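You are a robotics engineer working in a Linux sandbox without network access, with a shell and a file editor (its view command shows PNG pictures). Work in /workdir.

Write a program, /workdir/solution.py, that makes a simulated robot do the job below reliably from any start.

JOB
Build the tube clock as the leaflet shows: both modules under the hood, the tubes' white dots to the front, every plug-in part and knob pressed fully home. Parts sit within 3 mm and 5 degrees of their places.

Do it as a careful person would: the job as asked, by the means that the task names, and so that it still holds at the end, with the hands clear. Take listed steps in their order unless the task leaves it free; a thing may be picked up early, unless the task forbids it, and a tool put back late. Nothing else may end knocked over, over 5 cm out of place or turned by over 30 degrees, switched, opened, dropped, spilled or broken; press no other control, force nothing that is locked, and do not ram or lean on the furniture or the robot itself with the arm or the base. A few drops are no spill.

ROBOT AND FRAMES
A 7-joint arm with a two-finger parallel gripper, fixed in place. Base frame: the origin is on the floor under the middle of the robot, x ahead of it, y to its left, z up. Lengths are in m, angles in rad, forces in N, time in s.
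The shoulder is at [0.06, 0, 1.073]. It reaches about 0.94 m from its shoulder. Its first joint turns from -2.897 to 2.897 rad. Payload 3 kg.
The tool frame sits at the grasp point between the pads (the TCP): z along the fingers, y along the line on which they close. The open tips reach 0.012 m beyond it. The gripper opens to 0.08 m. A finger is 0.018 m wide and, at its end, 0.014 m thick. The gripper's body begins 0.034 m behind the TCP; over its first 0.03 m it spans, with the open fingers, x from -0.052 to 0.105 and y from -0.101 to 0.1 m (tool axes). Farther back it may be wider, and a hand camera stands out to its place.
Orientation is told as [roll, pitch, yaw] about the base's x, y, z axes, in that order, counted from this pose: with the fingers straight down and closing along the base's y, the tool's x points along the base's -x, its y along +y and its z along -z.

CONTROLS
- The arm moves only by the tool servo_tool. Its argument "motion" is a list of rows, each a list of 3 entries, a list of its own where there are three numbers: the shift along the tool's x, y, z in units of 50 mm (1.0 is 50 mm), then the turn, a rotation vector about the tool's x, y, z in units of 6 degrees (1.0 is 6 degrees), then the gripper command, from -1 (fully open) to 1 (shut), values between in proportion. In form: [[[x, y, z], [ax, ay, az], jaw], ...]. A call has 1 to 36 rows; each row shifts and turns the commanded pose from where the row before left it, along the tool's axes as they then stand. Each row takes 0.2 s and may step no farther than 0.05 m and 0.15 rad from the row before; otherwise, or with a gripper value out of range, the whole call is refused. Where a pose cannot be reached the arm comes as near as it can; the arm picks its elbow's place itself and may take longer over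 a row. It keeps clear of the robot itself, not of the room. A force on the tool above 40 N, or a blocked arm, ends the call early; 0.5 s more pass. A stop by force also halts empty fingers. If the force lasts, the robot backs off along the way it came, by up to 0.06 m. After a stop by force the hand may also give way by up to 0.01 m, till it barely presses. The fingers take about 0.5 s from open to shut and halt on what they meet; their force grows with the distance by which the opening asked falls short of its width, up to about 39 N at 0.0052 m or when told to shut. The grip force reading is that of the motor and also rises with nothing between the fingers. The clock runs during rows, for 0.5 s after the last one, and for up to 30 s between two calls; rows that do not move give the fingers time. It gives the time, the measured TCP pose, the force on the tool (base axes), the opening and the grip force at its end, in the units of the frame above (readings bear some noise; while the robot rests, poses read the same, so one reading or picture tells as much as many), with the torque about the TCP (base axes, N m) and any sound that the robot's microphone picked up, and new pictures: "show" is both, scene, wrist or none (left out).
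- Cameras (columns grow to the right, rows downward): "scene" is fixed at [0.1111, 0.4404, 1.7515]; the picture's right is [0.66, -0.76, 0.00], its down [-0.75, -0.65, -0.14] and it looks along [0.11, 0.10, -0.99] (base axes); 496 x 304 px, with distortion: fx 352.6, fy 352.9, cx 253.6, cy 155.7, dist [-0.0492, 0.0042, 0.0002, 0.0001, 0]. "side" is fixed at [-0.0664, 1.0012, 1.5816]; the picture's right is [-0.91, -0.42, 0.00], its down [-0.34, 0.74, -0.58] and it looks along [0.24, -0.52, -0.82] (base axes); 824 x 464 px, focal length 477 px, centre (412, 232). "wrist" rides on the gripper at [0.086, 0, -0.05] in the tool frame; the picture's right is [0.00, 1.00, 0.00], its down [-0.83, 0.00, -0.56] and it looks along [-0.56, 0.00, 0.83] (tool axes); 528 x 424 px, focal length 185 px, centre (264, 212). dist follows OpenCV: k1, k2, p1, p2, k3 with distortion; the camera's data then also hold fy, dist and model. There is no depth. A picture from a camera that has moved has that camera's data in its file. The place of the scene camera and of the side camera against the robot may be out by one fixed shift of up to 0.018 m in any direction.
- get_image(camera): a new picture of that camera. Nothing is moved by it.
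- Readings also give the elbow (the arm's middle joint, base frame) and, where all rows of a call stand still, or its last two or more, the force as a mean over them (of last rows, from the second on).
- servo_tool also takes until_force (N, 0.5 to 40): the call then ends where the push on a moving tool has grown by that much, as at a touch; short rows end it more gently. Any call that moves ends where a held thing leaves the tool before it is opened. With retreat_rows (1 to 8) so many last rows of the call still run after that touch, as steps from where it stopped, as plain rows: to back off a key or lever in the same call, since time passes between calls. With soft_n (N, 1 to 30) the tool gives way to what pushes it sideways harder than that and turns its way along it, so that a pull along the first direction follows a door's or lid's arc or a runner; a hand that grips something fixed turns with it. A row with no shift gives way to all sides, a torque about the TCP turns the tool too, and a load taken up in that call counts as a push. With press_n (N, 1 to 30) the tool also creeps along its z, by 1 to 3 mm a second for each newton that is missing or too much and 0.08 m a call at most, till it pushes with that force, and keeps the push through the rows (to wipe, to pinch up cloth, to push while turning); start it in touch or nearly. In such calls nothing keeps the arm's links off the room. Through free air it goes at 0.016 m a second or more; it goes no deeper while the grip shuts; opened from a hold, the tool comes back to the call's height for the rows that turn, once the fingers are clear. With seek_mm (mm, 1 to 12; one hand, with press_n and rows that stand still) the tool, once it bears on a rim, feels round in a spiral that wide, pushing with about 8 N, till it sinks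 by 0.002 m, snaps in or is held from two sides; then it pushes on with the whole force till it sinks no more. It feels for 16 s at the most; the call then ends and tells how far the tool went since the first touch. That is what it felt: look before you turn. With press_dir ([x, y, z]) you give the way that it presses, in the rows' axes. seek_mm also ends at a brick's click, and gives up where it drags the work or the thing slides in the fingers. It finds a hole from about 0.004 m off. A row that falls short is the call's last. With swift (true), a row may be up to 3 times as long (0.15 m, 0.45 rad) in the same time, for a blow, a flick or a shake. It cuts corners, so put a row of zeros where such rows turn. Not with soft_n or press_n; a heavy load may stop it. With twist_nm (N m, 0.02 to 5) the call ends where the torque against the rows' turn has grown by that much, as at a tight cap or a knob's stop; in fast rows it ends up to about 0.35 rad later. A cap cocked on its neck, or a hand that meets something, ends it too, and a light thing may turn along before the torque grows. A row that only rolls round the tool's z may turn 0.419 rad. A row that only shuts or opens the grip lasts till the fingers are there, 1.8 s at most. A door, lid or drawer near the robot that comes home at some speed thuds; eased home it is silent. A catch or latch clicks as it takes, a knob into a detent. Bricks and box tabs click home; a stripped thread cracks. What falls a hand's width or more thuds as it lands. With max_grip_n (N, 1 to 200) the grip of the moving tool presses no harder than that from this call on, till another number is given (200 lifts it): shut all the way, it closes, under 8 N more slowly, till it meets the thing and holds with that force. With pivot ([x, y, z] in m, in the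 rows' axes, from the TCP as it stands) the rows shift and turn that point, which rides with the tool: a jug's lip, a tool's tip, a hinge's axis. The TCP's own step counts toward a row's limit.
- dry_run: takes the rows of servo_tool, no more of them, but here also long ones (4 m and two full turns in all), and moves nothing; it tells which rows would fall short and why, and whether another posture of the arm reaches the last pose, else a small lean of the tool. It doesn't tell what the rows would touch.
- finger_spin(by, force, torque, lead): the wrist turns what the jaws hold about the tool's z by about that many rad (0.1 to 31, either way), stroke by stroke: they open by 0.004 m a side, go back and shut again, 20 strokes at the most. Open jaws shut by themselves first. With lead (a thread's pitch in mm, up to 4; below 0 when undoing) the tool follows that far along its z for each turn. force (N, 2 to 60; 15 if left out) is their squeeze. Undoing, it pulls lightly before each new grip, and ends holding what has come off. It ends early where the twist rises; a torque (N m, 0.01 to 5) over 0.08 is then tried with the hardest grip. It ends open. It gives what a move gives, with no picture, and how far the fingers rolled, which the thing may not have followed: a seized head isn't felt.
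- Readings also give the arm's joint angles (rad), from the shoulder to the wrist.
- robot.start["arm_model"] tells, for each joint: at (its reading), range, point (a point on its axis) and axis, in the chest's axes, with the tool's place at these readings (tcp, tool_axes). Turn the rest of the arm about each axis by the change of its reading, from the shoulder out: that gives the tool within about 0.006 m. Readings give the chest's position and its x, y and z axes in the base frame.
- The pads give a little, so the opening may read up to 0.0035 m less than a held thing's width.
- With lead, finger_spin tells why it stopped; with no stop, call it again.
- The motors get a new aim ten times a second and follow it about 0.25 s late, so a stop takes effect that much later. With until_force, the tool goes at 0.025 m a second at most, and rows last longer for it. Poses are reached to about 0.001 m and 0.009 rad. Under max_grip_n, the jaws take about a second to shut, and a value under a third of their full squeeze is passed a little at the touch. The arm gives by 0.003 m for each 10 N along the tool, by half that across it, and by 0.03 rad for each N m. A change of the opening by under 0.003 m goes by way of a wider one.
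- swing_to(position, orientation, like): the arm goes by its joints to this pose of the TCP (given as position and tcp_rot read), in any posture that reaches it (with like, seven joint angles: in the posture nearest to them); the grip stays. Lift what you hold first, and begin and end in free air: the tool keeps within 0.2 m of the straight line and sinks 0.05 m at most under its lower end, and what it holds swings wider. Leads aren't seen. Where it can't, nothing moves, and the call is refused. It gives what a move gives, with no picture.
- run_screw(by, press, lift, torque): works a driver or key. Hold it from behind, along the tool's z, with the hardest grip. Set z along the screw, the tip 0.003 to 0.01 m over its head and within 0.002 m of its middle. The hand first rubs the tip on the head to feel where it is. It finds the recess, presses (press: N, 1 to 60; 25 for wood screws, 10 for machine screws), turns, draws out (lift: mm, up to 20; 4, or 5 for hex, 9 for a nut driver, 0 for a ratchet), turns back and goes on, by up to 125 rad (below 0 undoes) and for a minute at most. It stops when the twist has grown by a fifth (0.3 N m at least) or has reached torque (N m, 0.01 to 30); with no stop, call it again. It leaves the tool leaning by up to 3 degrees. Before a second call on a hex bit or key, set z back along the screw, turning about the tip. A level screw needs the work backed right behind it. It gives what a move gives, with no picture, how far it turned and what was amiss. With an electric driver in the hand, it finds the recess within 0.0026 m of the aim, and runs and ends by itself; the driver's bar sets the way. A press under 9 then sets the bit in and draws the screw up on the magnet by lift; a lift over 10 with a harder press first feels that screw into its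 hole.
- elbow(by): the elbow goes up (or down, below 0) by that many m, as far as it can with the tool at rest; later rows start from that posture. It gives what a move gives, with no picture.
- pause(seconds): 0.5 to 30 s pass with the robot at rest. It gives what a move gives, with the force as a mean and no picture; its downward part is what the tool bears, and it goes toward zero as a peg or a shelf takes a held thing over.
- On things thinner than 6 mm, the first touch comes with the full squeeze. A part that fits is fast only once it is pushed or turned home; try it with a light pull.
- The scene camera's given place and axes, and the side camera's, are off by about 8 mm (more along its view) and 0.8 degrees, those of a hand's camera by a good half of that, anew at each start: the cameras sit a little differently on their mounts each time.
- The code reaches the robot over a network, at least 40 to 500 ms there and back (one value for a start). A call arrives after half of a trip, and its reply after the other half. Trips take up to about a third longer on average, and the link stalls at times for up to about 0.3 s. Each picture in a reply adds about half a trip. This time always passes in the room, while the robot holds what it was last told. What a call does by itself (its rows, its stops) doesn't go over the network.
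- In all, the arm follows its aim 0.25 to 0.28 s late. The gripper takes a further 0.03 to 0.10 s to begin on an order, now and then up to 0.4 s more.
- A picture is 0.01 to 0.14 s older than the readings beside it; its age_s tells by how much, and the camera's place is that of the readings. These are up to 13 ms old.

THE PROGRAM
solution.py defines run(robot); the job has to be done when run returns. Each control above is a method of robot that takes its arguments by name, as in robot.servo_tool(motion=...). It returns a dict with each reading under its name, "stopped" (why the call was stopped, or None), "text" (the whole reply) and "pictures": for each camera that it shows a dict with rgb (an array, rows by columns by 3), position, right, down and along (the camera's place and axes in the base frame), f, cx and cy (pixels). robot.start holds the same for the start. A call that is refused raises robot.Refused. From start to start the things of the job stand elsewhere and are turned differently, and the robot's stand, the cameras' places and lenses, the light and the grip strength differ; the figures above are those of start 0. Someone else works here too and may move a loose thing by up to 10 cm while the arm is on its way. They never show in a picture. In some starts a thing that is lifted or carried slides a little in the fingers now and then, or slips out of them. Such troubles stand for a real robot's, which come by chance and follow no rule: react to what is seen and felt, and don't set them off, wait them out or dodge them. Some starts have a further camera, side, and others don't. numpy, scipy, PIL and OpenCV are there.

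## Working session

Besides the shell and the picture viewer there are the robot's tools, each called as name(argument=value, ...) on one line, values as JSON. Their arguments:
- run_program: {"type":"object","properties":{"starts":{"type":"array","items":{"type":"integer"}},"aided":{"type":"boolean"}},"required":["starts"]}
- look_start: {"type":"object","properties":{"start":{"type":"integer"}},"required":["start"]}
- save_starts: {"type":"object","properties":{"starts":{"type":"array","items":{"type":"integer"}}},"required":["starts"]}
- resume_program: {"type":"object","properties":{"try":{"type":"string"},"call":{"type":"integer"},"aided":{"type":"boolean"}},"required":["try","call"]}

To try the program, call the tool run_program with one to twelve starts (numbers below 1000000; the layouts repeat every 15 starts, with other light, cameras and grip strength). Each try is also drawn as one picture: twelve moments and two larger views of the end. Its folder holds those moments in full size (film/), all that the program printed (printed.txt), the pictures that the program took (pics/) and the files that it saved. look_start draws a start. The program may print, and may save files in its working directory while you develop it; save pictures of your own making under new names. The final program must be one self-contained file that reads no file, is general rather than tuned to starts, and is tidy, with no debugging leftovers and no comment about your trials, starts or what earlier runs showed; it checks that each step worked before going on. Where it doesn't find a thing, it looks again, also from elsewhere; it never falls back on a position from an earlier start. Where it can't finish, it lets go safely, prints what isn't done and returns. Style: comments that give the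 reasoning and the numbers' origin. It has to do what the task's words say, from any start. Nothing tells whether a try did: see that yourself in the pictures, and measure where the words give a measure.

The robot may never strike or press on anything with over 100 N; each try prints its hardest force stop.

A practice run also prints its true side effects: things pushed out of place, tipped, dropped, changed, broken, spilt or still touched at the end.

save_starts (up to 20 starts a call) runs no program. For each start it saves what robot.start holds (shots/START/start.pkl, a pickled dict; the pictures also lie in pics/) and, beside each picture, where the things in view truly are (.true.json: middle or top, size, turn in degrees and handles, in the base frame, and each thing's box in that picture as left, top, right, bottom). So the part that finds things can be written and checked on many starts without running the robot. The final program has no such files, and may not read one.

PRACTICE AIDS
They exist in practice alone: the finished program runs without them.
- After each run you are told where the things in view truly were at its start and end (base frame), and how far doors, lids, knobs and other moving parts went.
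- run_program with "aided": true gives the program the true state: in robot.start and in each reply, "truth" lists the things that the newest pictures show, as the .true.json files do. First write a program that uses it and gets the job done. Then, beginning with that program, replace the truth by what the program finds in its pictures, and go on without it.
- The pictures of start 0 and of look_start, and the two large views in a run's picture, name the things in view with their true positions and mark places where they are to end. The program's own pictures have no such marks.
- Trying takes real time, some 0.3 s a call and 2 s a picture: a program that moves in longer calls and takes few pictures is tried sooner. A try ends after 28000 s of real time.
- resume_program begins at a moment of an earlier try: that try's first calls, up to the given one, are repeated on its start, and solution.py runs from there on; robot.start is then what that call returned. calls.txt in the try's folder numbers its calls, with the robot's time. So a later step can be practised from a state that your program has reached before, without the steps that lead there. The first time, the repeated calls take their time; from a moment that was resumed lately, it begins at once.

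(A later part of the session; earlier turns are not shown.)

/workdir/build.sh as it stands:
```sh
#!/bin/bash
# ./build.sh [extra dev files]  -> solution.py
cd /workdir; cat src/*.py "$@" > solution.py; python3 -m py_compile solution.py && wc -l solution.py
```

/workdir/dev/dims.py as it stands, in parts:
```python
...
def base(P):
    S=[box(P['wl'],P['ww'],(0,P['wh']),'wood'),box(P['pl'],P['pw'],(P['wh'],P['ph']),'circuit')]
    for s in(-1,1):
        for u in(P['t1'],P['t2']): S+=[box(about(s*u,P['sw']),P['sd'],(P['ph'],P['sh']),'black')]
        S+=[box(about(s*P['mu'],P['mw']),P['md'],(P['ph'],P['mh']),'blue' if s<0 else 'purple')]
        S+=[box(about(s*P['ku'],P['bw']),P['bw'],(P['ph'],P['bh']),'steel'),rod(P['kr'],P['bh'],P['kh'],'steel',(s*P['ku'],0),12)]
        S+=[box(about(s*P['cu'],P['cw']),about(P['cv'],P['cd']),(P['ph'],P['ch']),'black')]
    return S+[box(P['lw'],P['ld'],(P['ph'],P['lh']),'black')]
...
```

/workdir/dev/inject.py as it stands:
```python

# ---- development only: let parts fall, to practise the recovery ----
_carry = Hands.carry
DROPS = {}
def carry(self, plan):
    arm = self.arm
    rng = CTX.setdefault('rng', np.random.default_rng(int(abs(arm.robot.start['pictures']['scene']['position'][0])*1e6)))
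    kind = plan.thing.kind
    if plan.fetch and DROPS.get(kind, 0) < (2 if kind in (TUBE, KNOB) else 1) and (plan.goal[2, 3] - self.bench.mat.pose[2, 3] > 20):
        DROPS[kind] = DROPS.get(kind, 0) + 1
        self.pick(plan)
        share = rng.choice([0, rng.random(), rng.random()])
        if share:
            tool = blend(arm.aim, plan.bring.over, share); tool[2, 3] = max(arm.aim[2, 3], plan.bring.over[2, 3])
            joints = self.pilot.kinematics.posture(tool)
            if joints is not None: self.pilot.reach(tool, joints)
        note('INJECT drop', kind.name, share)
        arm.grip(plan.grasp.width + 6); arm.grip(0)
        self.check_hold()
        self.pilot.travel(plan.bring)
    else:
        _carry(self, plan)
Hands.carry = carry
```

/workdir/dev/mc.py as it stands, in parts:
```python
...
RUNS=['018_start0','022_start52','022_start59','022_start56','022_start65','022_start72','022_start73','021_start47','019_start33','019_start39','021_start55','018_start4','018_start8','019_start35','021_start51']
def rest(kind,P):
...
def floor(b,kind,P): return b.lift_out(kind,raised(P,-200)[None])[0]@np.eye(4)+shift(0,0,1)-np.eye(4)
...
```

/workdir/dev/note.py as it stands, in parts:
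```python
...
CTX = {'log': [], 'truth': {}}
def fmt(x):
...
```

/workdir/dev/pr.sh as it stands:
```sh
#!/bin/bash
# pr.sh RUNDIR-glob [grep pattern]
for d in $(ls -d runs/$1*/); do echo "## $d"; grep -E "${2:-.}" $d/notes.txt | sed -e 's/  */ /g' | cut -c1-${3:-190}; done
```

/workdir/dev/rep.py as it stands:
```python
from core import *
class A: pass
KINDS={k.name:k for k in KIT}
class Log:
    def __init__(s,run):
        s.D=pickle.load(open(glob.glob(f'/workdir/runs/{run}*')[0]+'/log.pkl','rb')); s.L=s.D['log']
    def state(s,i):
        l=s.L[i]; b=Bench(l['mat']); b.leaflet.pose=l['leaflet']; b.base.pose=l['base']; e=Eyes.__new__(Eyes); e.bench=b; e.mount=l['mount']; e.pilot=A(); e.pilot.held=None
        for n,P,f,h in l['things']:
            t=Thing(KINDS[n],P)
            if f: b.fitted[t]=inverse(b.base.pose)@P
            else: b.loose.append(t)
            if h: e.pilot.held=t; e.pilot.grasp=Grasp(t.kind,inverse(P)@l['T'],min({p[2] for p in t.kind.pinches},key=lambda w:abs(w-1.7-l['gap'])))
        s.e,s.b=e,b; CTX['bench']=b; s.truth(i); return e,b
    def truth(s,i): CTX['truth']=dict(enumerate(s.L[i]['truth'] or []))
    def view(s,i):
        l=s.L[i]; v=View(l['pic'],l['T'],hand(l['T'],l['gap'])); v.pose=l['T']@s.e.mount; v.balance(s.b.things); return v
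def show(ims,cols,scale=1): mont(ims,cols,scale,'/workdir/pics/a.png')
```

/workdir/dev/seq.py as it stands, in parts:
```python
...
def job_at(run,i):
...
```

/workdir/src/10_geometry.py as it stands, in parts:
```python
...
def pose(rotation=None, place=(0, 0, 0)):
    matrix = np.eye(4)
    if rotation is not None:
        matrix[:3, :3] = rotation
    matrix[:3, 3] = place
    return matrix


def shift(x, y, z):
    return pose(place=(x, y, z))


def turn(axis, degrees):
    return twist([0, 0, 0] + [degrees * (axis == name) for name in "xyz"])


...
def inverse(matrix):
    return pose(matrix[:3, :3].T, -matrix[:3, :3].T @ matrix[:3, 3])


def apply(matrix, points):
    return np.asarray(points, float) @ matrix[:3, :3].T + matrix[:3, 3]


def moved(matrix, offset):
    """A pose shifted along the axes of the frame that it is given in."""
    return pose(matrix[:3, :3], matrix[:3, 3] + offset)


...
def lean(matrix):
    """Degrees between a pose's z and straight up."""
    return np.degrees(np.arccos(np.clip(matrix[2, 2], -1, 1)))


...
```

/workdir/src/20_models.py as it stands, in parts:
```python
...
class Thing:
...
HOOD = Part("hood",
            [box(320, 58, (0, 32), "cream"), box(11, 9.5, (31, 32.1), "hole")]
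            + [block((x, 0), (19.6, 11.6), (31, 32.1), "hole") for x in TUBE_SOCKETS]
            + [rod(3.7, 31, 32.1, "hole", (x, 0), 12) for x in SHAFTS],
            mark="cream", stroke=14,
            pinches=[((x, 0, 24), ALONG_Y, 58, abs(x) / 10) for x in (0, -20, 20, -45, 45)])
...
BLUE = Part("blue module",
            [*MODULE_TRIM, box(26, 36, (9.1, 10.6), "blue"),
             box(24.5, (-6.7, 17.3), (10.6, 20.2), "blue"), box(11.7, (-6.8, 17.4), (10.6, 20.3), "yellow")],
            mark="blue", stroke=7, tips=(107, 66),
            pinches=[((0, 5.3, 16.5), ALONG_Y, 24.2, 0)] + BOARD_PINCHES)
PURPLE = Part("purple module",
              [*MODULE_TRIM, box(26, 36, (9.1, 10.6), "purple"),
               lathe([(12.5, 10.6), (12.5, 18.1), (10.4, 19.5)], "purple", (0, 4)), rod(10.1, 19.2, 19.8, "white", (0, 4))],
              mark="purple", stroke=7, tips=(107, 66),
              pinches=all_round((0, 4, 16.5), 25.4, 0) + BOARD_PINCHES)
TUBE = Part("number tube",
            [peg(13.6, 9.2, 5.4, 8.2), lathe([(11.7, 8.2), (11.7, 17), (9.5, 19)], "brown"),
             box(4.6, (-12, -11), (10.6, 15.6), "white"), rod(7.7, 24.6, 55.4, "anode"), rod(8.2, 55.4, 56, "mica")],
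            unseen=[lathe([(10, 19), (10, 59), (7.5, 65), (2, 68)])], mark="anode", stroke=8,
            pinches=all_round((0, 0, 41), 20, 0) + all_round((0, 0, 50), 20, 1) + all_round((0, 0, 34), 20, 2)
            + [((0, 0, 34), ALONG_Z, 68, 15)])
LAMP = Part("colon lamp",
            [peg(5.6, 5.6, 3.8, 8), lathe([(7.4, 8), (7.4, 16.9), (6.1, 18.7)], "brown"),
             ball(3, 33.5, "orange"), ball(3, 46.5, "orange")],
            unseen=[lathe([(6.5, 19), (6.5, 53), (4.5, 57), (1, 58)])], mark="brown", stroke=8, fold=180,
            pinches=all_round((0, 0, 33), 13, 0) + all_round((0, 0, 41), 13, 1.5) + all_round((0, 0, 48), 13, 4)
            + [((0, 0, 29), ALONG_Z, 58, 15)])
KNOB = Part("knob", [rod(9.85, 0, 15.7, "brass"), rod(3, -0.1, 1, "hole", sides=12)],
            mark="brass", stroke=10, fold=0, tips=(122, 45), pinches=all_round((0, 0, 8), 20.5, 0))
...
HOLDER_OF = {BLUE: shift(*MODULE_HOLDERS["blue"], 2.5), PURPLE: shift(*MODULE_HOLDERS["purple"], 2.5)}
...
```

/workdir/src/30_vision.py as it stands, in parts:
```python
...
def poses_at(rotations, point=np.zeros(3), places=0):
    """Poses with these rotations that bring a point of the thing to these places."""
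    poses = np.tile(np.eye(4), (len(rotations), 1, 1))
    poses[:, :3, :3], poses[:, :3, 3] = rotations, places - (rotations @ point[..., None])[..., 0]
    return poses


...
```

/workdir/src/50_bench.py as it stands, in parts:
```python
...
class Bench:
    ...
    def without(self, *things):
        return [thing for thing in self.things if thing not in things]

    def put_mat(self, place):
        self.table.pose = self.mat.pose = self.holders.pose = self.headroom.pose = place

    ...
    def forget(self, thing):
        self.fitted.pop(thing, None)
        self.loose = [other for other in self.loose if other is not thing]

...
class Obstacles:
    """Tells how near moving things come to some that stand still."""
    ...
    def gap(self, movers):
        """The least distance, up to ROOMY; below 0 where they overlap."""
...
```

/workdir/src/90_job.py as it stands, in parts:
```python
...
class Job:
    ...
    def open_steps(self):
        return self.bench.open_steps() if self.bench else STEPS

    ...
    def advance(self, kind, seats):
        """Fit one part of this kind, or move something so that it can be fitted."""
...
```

```bash
cd /workdir; dev/pr.sh 025_start112 "confirm base|plug|touch|pressed|home|play" 150 | sed -n 1,60p
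```

```text
## runs/025_start112/
287/101/38 plug <blue (225.2 -85.4 2.9) t0.0 y0.3 err(0.4 -0.9 1.1) t0 y0> [cost 3.5 tcp(0 5.3 24.5) tilt 0 (y90 t0 o40 c0.0) -> (-111.9 60.1 26) t0 (
328/114/40 confirm base 0.67 (0.02 -0.46 0 0 0 -0.13)
337/119/40 touch 0 0.65 6.80
340/120/40 pressed 0.28 3.79 (-0.6 -2 7.9) (-0.06 0.02 0.01) []
342/121/40 home 18 0.39 0.26 (-0.2 -1.9 16.1) (0.01 0.11 0.03) ['snap']
350/125/41 plug <purple (-225 -85 2.4) t0.0 y0.5 err(0 -0.6 0.4) t0 y0> [cost 6.2 tcp(0 4 24.5) tilt 0 (y90 t0 o41 c0.0) -> (112.1 59.4 26) t0 (y90 t0
379/137/43 confirm base 0.76 (-0.7 0.4 0 0 0 0.1)
387/142/43 touch 0 0.14 5.79
390/143/43 pressed 0.24 0.78 (0.9 -1.4 7.1) (-0.07 0.02 0.03) ['snap']
393/144/43 home 18 0.51 -0.23 (-1.3 -1.1 16.7) (-0.03 0.06 0.04) ['snap']
400/148/44 plug <hood (0 -70 0) t0.0 y-0.0 err(0.03 0.32 0.13) t0 y0> [cost 1.2 tcp(0 0 24) tilt 0 (y90 t0 o74 c0.0) -> (-0.6 60 22) t0 (y90 t0 o74 c0
407/151/45 confirm base 0.78 (0.4 0.6 0 0 0 0)
434/165/46 touch 0 0.51 3.14
437/166/46 pressed 0.23 0.04 (-1.5 -0.5 7.5) (0.04 0.29 -0.02) []
446/171/48 plug <colon (-105 144.2 0.5) t0.0 y-174.4 err(0.4 0.2 0.5) t0 y51> [cost 4.9 tcp(0 0 33) tilt 0 (y36 t0 o29 c0.5) -> (-0.2 60.6 46) t0 (y30
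471/181/50 confirm base 0.73 (0.9 -0.7 0 0 0 -0.1)
479/186/50 touch 0 0.55 8.90
482/187/50 pressed 0.42 8.20 (-1 -1.5 9.5) (-0.04 0.01 -0.01) []
492/194/51 touch 15 0.76 8.99
494/195/51 pressed 0.63 8.09 (-1.6 -0.3 9.1) (-0.03 0.05 -0.02) []
505/202/52 touch -15 0.33 8.37
507/203/52 pressed 0.56 7.77 (-1.8 -1.1 8.8) (-0.02 0.09 -0.02) []
518/210/53 touch 30 0.58 8.56
520/211/53 pressed 0.28 7.66 (-1.6 -1.4 9.2) (0.01 0.07 0) []
531/218/54 touch -30 0.65 7.90
533/219/54 pressed 0.60 5.70 (-2.1 -1.3 8.2) (0 0.08 -0.04) []
544/226/55 touch 45 0.48 9.01
546/227/55 pressed 1.10 8.61 (-0.3 -1.1 9.3) (0 0 0) []
557/234/56 touch -45 0.33 6.38
560/235/56 pressed 0.35 0.78 (-0.5 -1.6 6.9) (0.01 0.07 0.01) ['snap']
563/236/56 home 18 0.32 0.58 (-1.1 -2.1 16.9) (-0.07 -0.02 0.01) ['snap']
584/239/56 play 28.99
597/245/57 plug <number (-299.9 70.3 2.2) t0.0 y-0.3 err(0.7 -0.3 0.2) t0 y0> [cost 2.4 tcp(0 0 41) tilt 0 (y45 t0 o36 c0.5) -> (-71.3 60 46) t0 (y45 
619/254/59 confirm base 0.73 (0.5 -1.9 0 0 0 0.3)
627/259/59 touch 0 0.57 6.36
629/260/59 pressed 0.50 4.46 (-0.8 -1.9 8.4) (-0.06 0.01 0.02) []
632/261/59 home 18 0.81 0.46 (-0.1 -2.4 15.7) (-0.04 0.03 -0.02) ['snap']
640/265/60 plug <number (-229.9 70.3 2.2) t0.0 y-0.4 err(-0.02 -0.27 0.31) t0 y0> [cost 1.6 tcp(0 0 41) tilt 0 (y45 t0 o36 c0.0) -> (73.2 58.2 46) t0 
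668/279/62 confirm base 0.68 (0.11 0.17 0 0 0 0.06)
676/284/62 touch 0 0.14 6.91
679/285/62 pressed 0.21 3.41 (-1.8 -1.3 7.8) (-0.04 0.07 0) []
681/286/62 home 18 0.36 0.91 (-1.7 -2.2 15.7) (0.02 0.12 -0.01) ['snap']
689/290/63 plug <number (300.1 70.1 2.2) t0.0 y0.0 err(-0.33 -0.42 0.31) t0 y0> [cost 3.3 tcp(0 0 43) tilt 0 (y45 t0 o36 c0.0) -> (-32.7 58 46) t0 (y4
719/305/65 confirm base 0.79 (-0.02 0.05 0 0 0 0.06)
728/310/65 touch 0 0.40 7.51
731/311/65 pressed 0.12 4.21 (-2 -1.1 8.1) (0 0.14 0) []
734/312/65 home 18 0.50 0.51 (-1.4 -1.5 15.4) (-0.04 0.06 -0.06) ['snap']
742/316/66 plug <number (230.1 70 2.2) t0.0 y-0.1 err(0.33 -0.46 0.31) t0 y0> [cost 3.2 tcp(0 0 43) tilt 0 (y60 t0 o36 c0.0) -> (35.3 58.4 46) t0 (y60
770/330/68 confirm base 0.76 (-0.15 0.03 0 0 0 -0.1)
779/335/68 touch 0 0.37 6.42
782/336/68 pressed 0.34 4.72 (-0.9 -1.6 8.8) (-0.05 0.01 -0.01) []
785/337/68 home 18 0.61 0.82 (-1.3 -1.2 15.4) (0.02 -0.05 0) ['snap']
793/341/69 plug <knob (-313.9 -24.8 0.3) t0.0 y86.4 err(0.16 0.26 0.13) t0 y31> [cost 5.1 tcp(0 0 14) tilt 0 (y26 t0 o36 c0.0) -> (-142.9 57.8 56) t0 
814/350/71 confirm base 0.64 (0.38 0.31 0 0 0 0.12)
822/355/71 touch 0 0.12 9.61
825/356/71 pressed 0.48 0.31 (-0.9 -1.6 7) (-0.02 0.01 -0.05) ['snap']
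827/357/71 home 18 1.00 -3.49 (-1.2 -1.6 15.5) (-0.08 0.09 0.01) ['snap']
835/361/72 plug <knob (270 -20 0) t0.0 y6.5 err(-0.1 -0.6 -0.1) t0 y0> [cost 4.8 tcp(0 0 14) tilt 0 (y-54 t0 o36 c0.0) -> (145.5 59.3 56) t0 (y45 t0 o
860/373/74 confirm base 0.70 (-0.6 0.5 0 0 0 -0.1)
```

```bash
cd /workdir && for s in 109 114 117; do grep -B5 -A1 SETBACK runs/025_start$s/notes.txt | sed -e 's/  */ /g' | cut -c1-200; echo; done; grep -A3 SETBACK runs/025_start106/notes.txt | cut -c1-150;  grep -B3 -A12 "SETBACK a swing" runs/025_start115/notes.txt | sed -e 's/  */ /g'| cut -c1-190
```

```text
776/325/70 play 30.38
788/331/71 sits 0.93 0.83 <colon (0 60 46.2) t0.3 y-0.2 err(0.2 -0.3 -0.6) t0 y180>
788/331/71 plug <number (-299.8 70.1 2.1) t0.0 y-0.7 err(0.4 -0.2 -0.7) t0 y0> [cost 2.4 tcp(0 0 41) tilt 0 (y59 t0 o36 c0.6) -> (-71.3 60.3 46) t0 (y60 t0 o36 c0.0)]
795/334/72 confirm number tube 0.96 (0.15 0.21 0 0 0 0.09)
795/334/72 watch -0.79 217.33 <knob (-299.9 -20 0.6) t0.0 y-128.4 err(22.9 58.3 -0.4) t0 y-27>
795/334/72 SETBACK something has been moved (-299.4 70.3 138.2) (0.1 -0.7 0.1) 36.70
831/351/79 base 0.81 0.81 (0.47 0.15 0 0 0 0.39)

404/164/48 sits 0.83 0.41 <purple (111.5 59.9 26.1) t0.1 y0.7 err(-0.8 -0.1 -0.7) t1 y1>
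404/164/48 plug <hood (-0.1 -70 0) t0.0 y0.0 err(-0.6 0 -0.7) t0 y0> [cost 3.2 tcp(20 0 24) tilt 0 (y90 t0 o74 c0.0) -> (-0.6 60.1 22) t0 (y90 t0 o74 c0.0)]
409/167/49 confirm hood 1.00 (0.13 -0.13 0 0 0 -0.04)
409/167/49 watch -0.03 37.16 <number (-230 70.2 2.6) t0.0 y-0.0 err(-0.05 -0.02 -0.15) t0 y0>
409/167/49 confirm base 0.78 (0.6 0 0 0 0 0.1)
414/168/49 SETBACK the hand met something: stopped in row 9: the force on the t (20.2 -69.7 44.8) (-1.7 -3.9 8.9) 73.50
450/185/56 hood 0.89 <hood (32.3 -22 0.6) t1.8 y-2.9 err(-0.11 0.16 -0.1) t0 y-3>

304/119/39 home 18 0.24 0.87 (-0.5 -3.1 15.9) (-0.1 0.19 0.01) ['snap']
310/123/40 sits 0.97 0.77 <blue (-112.4 59.4 26.2) t0.7 y0.3 err(-0.1 -0.7 0.6) t2 y0>
310/123/40 plug <purple (-239.8 -64.3 1) t0.0 y-121.9 err(-0.2 0.1 1.1) t0 y-122> [cost 7.7 tcp(0 4 24.5) tilt 0 (y13 t0 o41 c0.3) -> (112 59.9 26) t0 (y135 t0 o41 c0.7)]
320/126/41 confirm purple module 0.76 (-0.1 -0.5 0 0 0 -0.4)
326/128/41 gripped 0.10 25.40 (0 -0.08 0.07) (0.05 -0.08 0.13 -0.11 0 0.1)
327/129/41 SETBACK the fingers missed the purple module (-236.2 -66.5 25.4) (-0.21 0.2 -0.15) 40.90
360/146/48 hood 0.87 <hood (-2.5 -69.6 0.3) t0.8 y-0.1 err(-2.5 -0.5 0.6) t0 y0>

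730/296/64 SETBACK the knob is not in the hand (-300.1 -20 108.9) (1.1 -0.4 -0.7) 0.00
731/297/64     STOP stopped in row 1: the held thing left the tool; the commande d pose is now the measured one
764/312/71 base 0.79 0.79 (0.2 -0.7 0 0 0 0.1)
764/312/71 base 0.74 <base (-0.4 59.7 0) t0.0 y-0.0 err(-0.3 -0.8 0.6) t0 y0>
691/328/70 confirm knob 0.96 (0.41 0.09 0 0 0 -0.08)
700/333/70 gripped 19.80 20.50 (0.19 0.07 -0.17) (-0.16 0.28 -0.41 -0.23 0.11 -0.03)
704/336/70 STOP the held thing left the tool; the commanded pose is now the measured one
704/336/70 SETBACK a swing fell short: the held thing left the tool; the comman (-236.9 21 114.9) (9.8 -0.5 1.6) 0.00
735/352/77 base 0.77 0.76 (-0.7 0.2 0 0 0 0.2)
735/352/77 base 0.78 <base (0.1 60.4 0) t0.0 y0.0 err(-0.4 0.3 0.7) t0 y0>
735/352/77 seed knob (-304 -20 -2) 0.63
758/358/80 quality 0.62
758/358/80 found 0.99 <knob (-300.9 -18.8 0) t1.1 y156.3 err(-0.1 0.2 -0.5) t0 y-11>
758/358/80 detail 0.00 -16.29 0.00
758/358/80 fine <knob (-300.7 -18.8 0) t0.0 y156.2 err(-0.06 0.22 -0.49) t0 y-11> True
758/358/80 plug <knob (-300.7 -18.8 0) t0.0 y156.2 err(-0.06 0.22 -0.49) t0 y-11> [cost 7.1 tcp(0 0 14) tilt 0 (y96 t0 o36 c0.0) -> (-143.9 60.4 56) t0 (y45 t0 o36 c4.0)]
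767/361/81 confirm knob 1.00 (-0.24 0.02 0 0 0 -0.04)
776/366/81 gripped 20.60 20.50 (-0.04 0.09 -0.22) (0.6 -0.4 0.1 0.1 -0.2 0)
782/370/82 carried <knob (-144.8 61.2 105.8) t0.1 y104.9 err(-0.6 0 0.7) t0 y-62> 20.60
782/370/82 in hand 0.88 (0 0.1 -1 0.1 1.2 0)
```

```bash
cd /workdir/dev && cat > t24.py <<'EOF'
# drift of the base by step
from rep import *
for d in sorted(d for r in sys.argv[1:] for d in glob.glob(f'/workdir/runs/{r}_*/log.pkl')):
    run=d.split('/')[-2]; L=Log(run); first=None; out=[]; last=None
    for l in L.L:
        c=[t['centre'] for t in l['truth'] or [] if t['name']=='clock base']
        if not c: continue
        c=np.array(c[0])*1000
        if first is None: first=last=c
        if np.abs(c-last).max()>.5: out.append(f"{sum(t[2] for t in l['things'])}:{fmt((c-last)[:2].round())}")
        last=c
    print(run,fmt((last-first)[:2].round()),*out)
EOF
python3 t24.py 019 022 025
```

```text
019_start33 (0 0)
019_start35 (0 0)
019_start39 (0 0)
019_start42 (0 0)
019_start43 (0 0)
022_start52 (0 0) 1:(1 1) 2:(-1 0) 2:(1 0) 10:(-1 -1)
022_start56 (0 1) 4:(0 1)
022_start59 (0 0)
022_start65 (0 0)
022_start72 (0 0)
022_start73 (0 0)
025_start105 (-1 -2) 3:(-1 -2)
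025_start106 (-1 -1) 10:(-1 -1)
025_start107 (0 0)
025_start108 (-1 -1) 9:(-1 0) 10:(0 -1)
025_start109 (0 0)
025_start110 (-1 0) 10:(-1 0)
025_start111 (0 0)
025_start112 (0 -2) 3:(0 -2)
025_start113 (-1 0) 10:(-1 0)
025_start114 (0 0)
025_start115 (-1 0) 10:(-1 0)
025_start117 (-1 0) 9:(-1 0)
```

View /workdir/runs/025_start112/film.png

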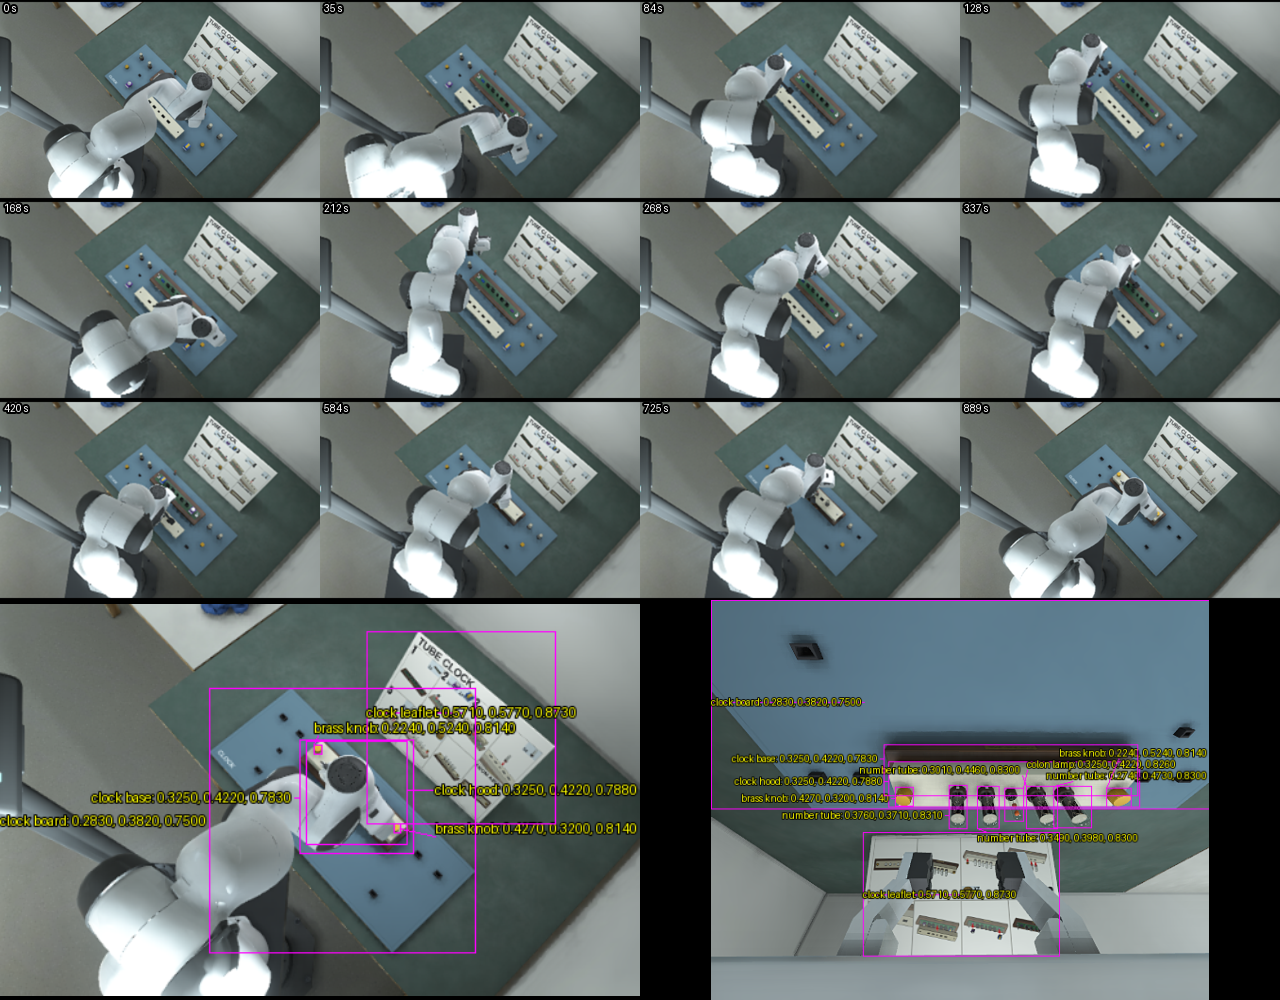

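```bash
cd /workdir/dev && cat seq.py mc.py fake.py ../summ.py; cd ..; for n in $(seq 0 14); do python3 summ.py $n 2>/dev/null | head -0; done; python3 summ.py 4
```

```text
# offline planner sequence from a logged state: seq.py RUN IDX
from rep import *
from fake import Fake
def job_at(run,i):
    L=Log(run); e,bench=L.state(i); n=int(run.split('start')[1])%15
    job=Job(Fake(n)); job.bench=bench; job.pilot=Pilot(job.arm,bench); job.hands=A(); CTX['pilot']=job.pilot
    for t in list(bench.fitted):
        bench.fitted[t]=min((s for k,ss in STEPS if k is t.kind for s in ss),key=lambda s:apart(s,bench.fitted[t])[0])
    for t in bench.loose: t.oriented=lean(t.pose)<5 or t.kind is not TUBE
    def done(plan,seat=None):
        t=plan.thing; t.pose=plan.goal; t.oriented=True
        if seat is not None: bench.forget(t); bench.fitted[t]=seat
    job.hands.plug=job.hands.set_down=done
    return job,L
if __name__=='__main__':
    job,L=job_at(sys.argv[1],int(sys.argv[2]))
    for i in range(int(sys.argv[3]) if len(sys.argv)>3 else 20):
        if job.open_steps():
            t=time.time(); job.advance(*job.open_steps()[0]); print('   %.1f s'%(time.time()-t))
# offline drops: mc.py KIND seed count
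from seq import *
import core, collections
from scipy.optimize import minimize
RUNS=['018_start0','022_start52','022_start59','022_start56','022_start65','022_start72','022_start73','021_start47','019_start33','019_start39','021_start55','018_start4','018_start8','019_start35','021_start51']
def rest(kind,P):
    arms=kind.hull.points-kind.grain.mean(0); d=-P[2,:3].copy(); R=P[:3,:3].copy(); m=np.zeros(3)
    if lean(P)<1.5 and kind not in HOLDER_OF: return P
    if lean(P)<25 and kind in HOLDER_OF: return P@inverse(pose(P[:3,:3]))@turn('z',heading(P[:3,0]))@turn('x',-30)
    for step in np.geomspace(.02,.001,1500):
        low=arms[(arms@d).argmax()]; g=unit(low-(low@d)*d); d2=unit(d-step*g)
        R=R@Rotation.from_rotvec(np.cross(d2,d)).as_matrix(); d=d2
    Q=poses_at(R[None],kind.body.middle,apply(P,kind.body.middle))[0]
    return Q
def floor(b,kind,P): return b.lift_out(kind,raised(P,-200)[None])[0]@np.eye(4)+shift(0,0,1)-np.eye(4)
def trial(kind,rng,verbose=False):
    run=RUNS[rng.integers(len(RUNS))]; L=Log(run)
    idx=[i for i,l in enumerate(L.L) if any(t[3] and t[0]==kind.name for t in l['things'])]
    i=int(rng.choice(idx)); job,L=job_at(run,i); b=job.bench; t=[t for t in b.loose if t.kind is kind and any(h and np.allclose(P,t.pose) for n,P,f,h in L.L[i]['things'])][0]
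    origin=L.L[i-1]['T'][:3,3]; goal=L.L[i]['T'][:3,3]
    others=Obstacles([o for o in b.without(t) if not o.kind.broad]+[b.leaflet])
    for _ in range(200):
        s=rng.choice([0,0,rng.random()]); c=origin*(1-s)+goal*s+np.r_[rng.normal(0,45 if kind in (TUBE,LAMP) else 25,2),0]
        P=floor(b,kind,rest(kind,poses_at(Rotation.random(1,random_state=rng).as_matrix(),kind.body.middle,c)[0])); t.pose=P
        q=apply(inverse(b.mat.pose),t.middle); pts=np.abs(apply(inverse(b.mat.pose)@P,kind.hull.points))
        on=(pts[:,0]<360)&(pts[:,1]<150)
        if others.gap([t])>0.3 and q[1]>-150 and (on.all() or not on.any()): break
    t.oriented=kind is not TUBE; start=fmt(t).split(' err')[0]; steps=[]
    def done(plan,seat=None):
        u=plan.thing; u.pose=plan.goal; job.pilot.tried+=[plan.fetch.tool,plan.bring.tool]
        if seat is not None: b.forget(u); b.fitted[u]=seat; steps.append('FIT' if u is t else 'fit'); job.pilot.tried=[]
        else: steps.append('holder')
    def down(plan):
        u=plan.thing; u.pose=floor(b,u.kind,rest(u.kind,plan.goal)); u.oriented=lean(u.pose)<5 or u.kind is not TUBE; job.pilot.tried+=[plan.fetch.tool,plan.bring.tool]
        steps.append(('R' if plan.grasp.rough else '')+f"{'' if u is t else u.kind.name[:4]+':'}{lean(plan.goal):.0f}>{lean(u.pose):.0f}")
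    job.hands.plug,job.hands.set_down=done,down
    if hasattr(Hands,'turn_round'):
        def tr(thing,visit,place): thing.pose=place; steps.append('turn')
        job.hands.turn_round=tr
    t0=time.time()
    try:
        while t not in b.fitted and len(steps)<14: job.advance(*job.open_steps()[0])
    except Setback as s: steps.append('STUCK '+fmt(t).split(' err')[0])
    print('ok  ' if t in b.fitted else 'FAIL',run[9:],start,*steps,'%.0fs'%(time.time()-t0),flush=True)
    return job,t
if __name__=='__main__':
    if len(sys.argv)<5: core.note=lambda *a:None
    for kind in [k for k in KIT if any(w in k.name for w in sys.argv[1].split(','))]:
        for n in range(int(sys.argv[2]),int(sys.argv[2])+int(sys.argv[3])):
            print(n,end=' '); trial(kind,np.random.default_rng(n))
# offline stand-in for the robot: kinematics only
from core import *
class Fake:
    class Refused(Exception): pass
    def __init__(s,n):
        s.start=pickle.load(open(f'/workdir/shots/{n}/start.pkl','rb')); s.K=Kinematics(s.start); s.q=np.array(s.start['joint angles']); s.T=tool_pose(s.start); s.gap=.08; s.calls=0; s.t=0
        s.start['truth']=list({(t['name'],tuple(t['centre'])):t for f in glob.glob(f'/workdir/shots/{n}/pics/*.true.json') for t in json.load(open(f))['things']}.values())
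    def reply(s):
        s.calls+=1
        return dict(s.start,position=s.T[:3,3]/1000,tcp_rot=Rotation.from_matrix((s.T@DOWN)[:3,:3]).as_euler('xyz'),finger_gap=s.gap,**{'joint angles':s.q})
    def swing_to(s,position,orientation,like):
        s.T=tool_pose(dict(position=position,tcp_rot=orientation)); s.t+=.9+np.abs(s.q-like).max()/.75; s.q=np.array(like)
        if s.verbose: print('swing',s.T[:3,3].round(),s.q)
        return s.reply()
    verbose=False
    def servo_tool(s,motion,**k):
        for a,b,j in motion:
            s.T=s.T@twist(np.r_[np.array(a)*50,np.array(b)*6]); s.q=s.K.solve(s.q,s.T); s.gap=(1-j)*.04; s.t+=.2
        return s.reply()
import pickle,json,sys,glob,numpy as np,os
for i in map(int,sys.argv[1:]):
    s=pickle.load(open(f'shots/{i}/start.pkl','rb'))
    seen={}
    for f in sorted(glob.glob(f'shots/{i}/pics/*.true.json')):
        for t in json.load(open(f))['things']:
            seen[(t['name'],tuple(t['centre']))]=t
    h=[t for t in seen.values() if t['name']=='clock hood'][0]
    a=np.radians(h['yaw']); R=np.array([[np.cos(a),np.sin(a)],[-np.sin(a),np.cos(a)]])
    o=np.array(h['centre'][:2])+R.T@[0,0.07]
    out=[]
    for k,t in sorted(seen.items()):
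        if t['name'] in('clock hood','clock base','clock board'): continue
        p=R@(np.array(t['centre'][:2])-o)*1000
        if t['yaw']==-45 and t['tilt']==0 and i!=1: continue
        out.append(f"{t['name'].split()[0]}({p[0]:.0f},{p[1]:.0f},{t['centre'][2]*1000-750:.0f} y{t['yaw']+45:.0f} t{t['tilt']})")
    print(i,i%15,o.round(3),h['yaw'],len(s['pictures']),s['position'],' '.join(out))
4 4 [0.282 0.523] -45.0 3 [0.1032, 0.4366, 1.0205] blue(208,-73,10 y92 t30) brass(254,0,8 y40 t0) colon(-258,17,29 y53 t0) number(187,64,24 y200 t58) number(256,131,11 y76 t93) purple(-222,-54,10 y52 t30)
```

```bash
cd /workdir && python3 summ.py $(seq 0 14) | cut -d' ' -f2,3,4,10- | sed 's/number/T/g;s/brass/K/g;s/colon/L/g'
```

```text
0 [0.247 0.558] K(-316,-10,8 y18 t0) K(282,-4,8 y-58 t0) L(-388,-61,19 y25 t0) T(304,9,11 y199 t93)
1 [0.318 0.417] blue(225,-86,12 y0 t0) K(-300,-21,8 y0 t0) K(270,-21,8 y0 t0) clock(118,325,123 y10 t0) L(-296,15,29 y-44 t0) T(-300,70,36 y0 t0) T(-230,69,36 y0 t0) T(230,69,36 y0 t0) T(300,70,36 y0 t0) purple(-225,-86,12 y0 t0)
2 [0.247 0.558] K(-317,-30,8 y-24 t0) K(256,-22,8 y115 t0) L(-110,146,29 y-131 t0)
3 [0.318 0.417] K(283,-5,8 y92 t0) L(42,134,29 y-108 t0) T(-294,88,34 y-123 t0) T(-247,88,34 y63 t0) T(290,88,34 y165 t0)
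4 [0.282 0.523] blue(208,-73,10 y92 t30) K(254,0,8 y40 t0) L(-258,17,29 y53 t0) T(187,64,24 y200 t58) T(256,131,11 y76 t93) purple(-222,-54,10 y52 t30)
5 [0.318 0.558] K(255,-28,8 y43 t0) L(-266,-142,29 y-82 t0) T(293,124,11 y10 t93)
6 [0.247 0.558] K(252,-6,8 y173 t0) L(-48,129,29 y-120 t0) T(-212,87,34 y116 t0)
7 [0.282 0.381] K(-314,-25,8 y31 t0) clock(66,342,123 y1 t0) L(-105,144,29 y51 t0)
8 [0.212 0.523] blue(233,-65,10 y-104 t30) K(-305,-13,8 y9 t0) L(-194,3,29 y186 t0) T(-298,129,11 y-9 t93) purple(-243,-57,10 y-38 t30)
9 [0.318 0.487] blue(208,-52,10 y-5 t30) L(-43,-137,29 y-108 t0) purple(-208,-74,11 y70 t9)
10 [0.318 0.487] K(258,-31,8 y-48 t0) L(-301,-69,29 y-18 t0) T(281,16,11 y-16 t93)
11 [0.282 0.593] L(-289,-75,29 y-84 t0)
12 [0.318 0.417] L(-52,-127,29 y-44 t0) T(250,89,11 y71 t93) purple(-240,-65,10 y-122 t0)
13 [0.388 0.487] blue(238,-89,13 y88 t8) L(-173,-11,29 y83 t0) T(-250,102,11 y-58 t93)
14 [0.212 0.452] clock(40,330,123 y-8 t0) L(-272,129,29 y49 t0) T(319,13,11 y13 t93)
```

```bash
cd /workdir/dev && cat > mc2.py <<'EOF'
# whole random layouts, planner only: mc2.py seed count [v]
from mc import *
def layout(rng):
    run=RUNS[rng.integers(len(RUNS))]; L=Log(run); job,L=job_at(run,37); b=job.bench; M0=b.mat.pose
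    M=moved(M0,np.r_[rng.uniform(-15,15,2),0])@turn('z',rng.uniform(-4,4)); b.put_mat(M); b.base.pose=M@shift(0,60,0); b.fitted={}
    b.leaflet.pose=M@shift(rng.uniform(-60,130),rng.uniform(310,345),-10)@turn('z',rng.uniform(-17,17))
    homes=[(BLUE,(225,-85,2.5)),(PURPLE,(-225,-85,2.5)),(KNOB,(-300,-20,0)),(KNOB,(270,-20,0))]+[(TUBE,(x,70,2.3)) for x in (-300,-230,230,300)]
    b.loose=[Thing(HOOD,M@shift(0,-70,0))]+[Thing(k,M@shift(*p)) for k,p in homes]+[Thing(LAMP,M@shift(-230,-6,2))]; desc=[]
    for t in b.loose[1:]:
        k=t.kind
        if k is not LAMP and rng.random()>.45: continue
        others=Obstacles([o for o in b.without(t) if not o.kind.broad]+[b.leaflet]); home=t.pose
        for _ in range(300):
            a=rng.uniform(0,6.283); d=np.array([np.cos(a),np.sin(a),0]); Y=turn('z',rng.uniform(0,360))
            if k is LAMP: P=moved(home,d*rng.uniform(40,320))@Y; need=8
            elif k is TUBE and rng.random()<.6:
                P=poses_at((Y@turn('x',93)@turn('z',rng.uniform(0,360)))[None,:3,:3],k.body.middle,home[:3,3]+d*rng.uniform(25,70))[0]; need=.3
            elif k in HOLDER_OF: P=moved(home,d*rng.uniform(15,38))@Y@turn('x',rng.choice([0,-30,-30])); need=.3
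            else: P=moved(home,d*rng.uniform(12,32))@Y; need=.3
            t.pose=floor(b,k,P); q=apply(inverse(M),t.middle); pts=np.abs(apply(inverse(M)@t.pose,k.hull.points)); on=(pts[:,0]<360)&(pts[:,1]<150)
            if others.gap([t])>need and -160<q[1]<200 and abs(q[0])<450 and t.pose[2,3]<M[2,3]+16 and (on.all() or not on.any()): break
        t.oriented=k is not TUBE or lean(t.pose)<5; desc.append(fmt(t).split(' err')[0].replace('number','T'))
    CTX['truth']={}
    return job,run,desc
def trial2(n):
    rng=np.random.default_rng(n); job,run,desc=layout(rng); b=job.bench; steps=[]
    def done(plan,seat=None):
        u=plan.thing; u.pose=plan.goal; job.pilot.tried+=[plan.fetch.tool,plan.bring.tool]
        if seat is not None: b.forget(u); b.fitted[u]=seat; steps.append(u.kind.name[0].upper()); job.pilot.tried=[]
        else: steps.append('holder')
    def down(plan):
        u=plan.thing; u.pose=floor(b,u.kind,rest(u.kind,plan.goal)); u.oriented=lean(u.pose)<5 or u.kind is not TUBE; job.pilot.tried+=[plan.fetch.tool,plan.bring.tool]
        steps.append(('R' if plan.grasp.rough else '')+f"{u.kind.name[:1]}:{lean(plan.goal):.0f}")
    job.hands.plug,job.hands.set_down=done,down; t0=time.time()
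    try:
        while job.open_steps() and len(steps)<32: job.advance(*job.open_steps()[0])
    except Setback as s: steps.append('STUCK '+str(s)[20:]+' '+' '.join(fmt(t) for t in b.loose if t.kind is job.open_steps()[0][0]))
    ok=not job.open_steps()
    print(n,'ok  ' if ok else 'FAIL',*steps,'%.0fs'%(time.time()-t0),*([] if ok else [fmt(b.mat.pose[:2,3].round())]+desc),flush=True)
    return job
if __name__=='__main__':
    if len(sys.argv)<4: core.note=lambda *a:None
    for n in range(int(sys.argv[1]),int(sys.argv[1])+int(sys.argv[2])): trial2(n)
EOF
(OMP_NUM_THREADS=1 timeout 560 python3 mc2.py 0 40 > /tmp/a.txt 2>&1 & OMP_NUM_THREADS=1 timeout 560 python3 mc2.py 100 40 > /tmp/b.txt 2>&1; wait); cat /tmp/a.txt /tmp/b.txt | cut -c1-420
```

```text
0 ok   B P H C N N N n:90 n:85 n:0 N K K 66s
1 ok   B P H C N N N N K K 41s
2 ok   holder B P H C N N N n:0 N K K 67s
3 ok   holder B P H C N N n:85 n:90 n:0 N n:0 N K K 53s
4 ok   holder B P H n:0 C N N N n:85 n:90 n:85 n:0 N K K 209s
5 ok   holder B holder P H C N N n:90 n:0 N n:85 n:0 N K K 66s
6 ok   holder B P H C N n:0 N n:85 n:0 N n:0 N K K 43s
100 ok   B P H C N N N N K K 38s
101 ok   holder B P H C N N N N K K 101s
102 ok   B P H C N N N N K K 71s
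103 ok   B P H C N N N N K K 28s
104 ok   holder B P H C N N N n:0 N K K 36s
105 ok   B P H C N N N N K K 94s
106 ok   b:20 holder B holder P H C N N N n:0 N K K 66s
107 ok   B P H C N N N n:0 N K K 20s
108 ok   B P H C N N N N K K 37s
109 ok   B P H C N N N n:0 N K K 24s
110 ok   B holder P H C N N N N K K 36s
```

```bash
cd /workdir/dev && (OMP_NUM_THREADS=1 nohup python3 mc2.py 200 60 > /tmp/mc_a.txt 2>&1 &) ; (OMP_NUM_THREADS=1 nohup python3 mc2.py 300 60 > /tmp/mc_b.txt 2>&1 &); cd .. && ./build.sh dev/note.py dev/inject.py
```

```text
2206 solution.py
```

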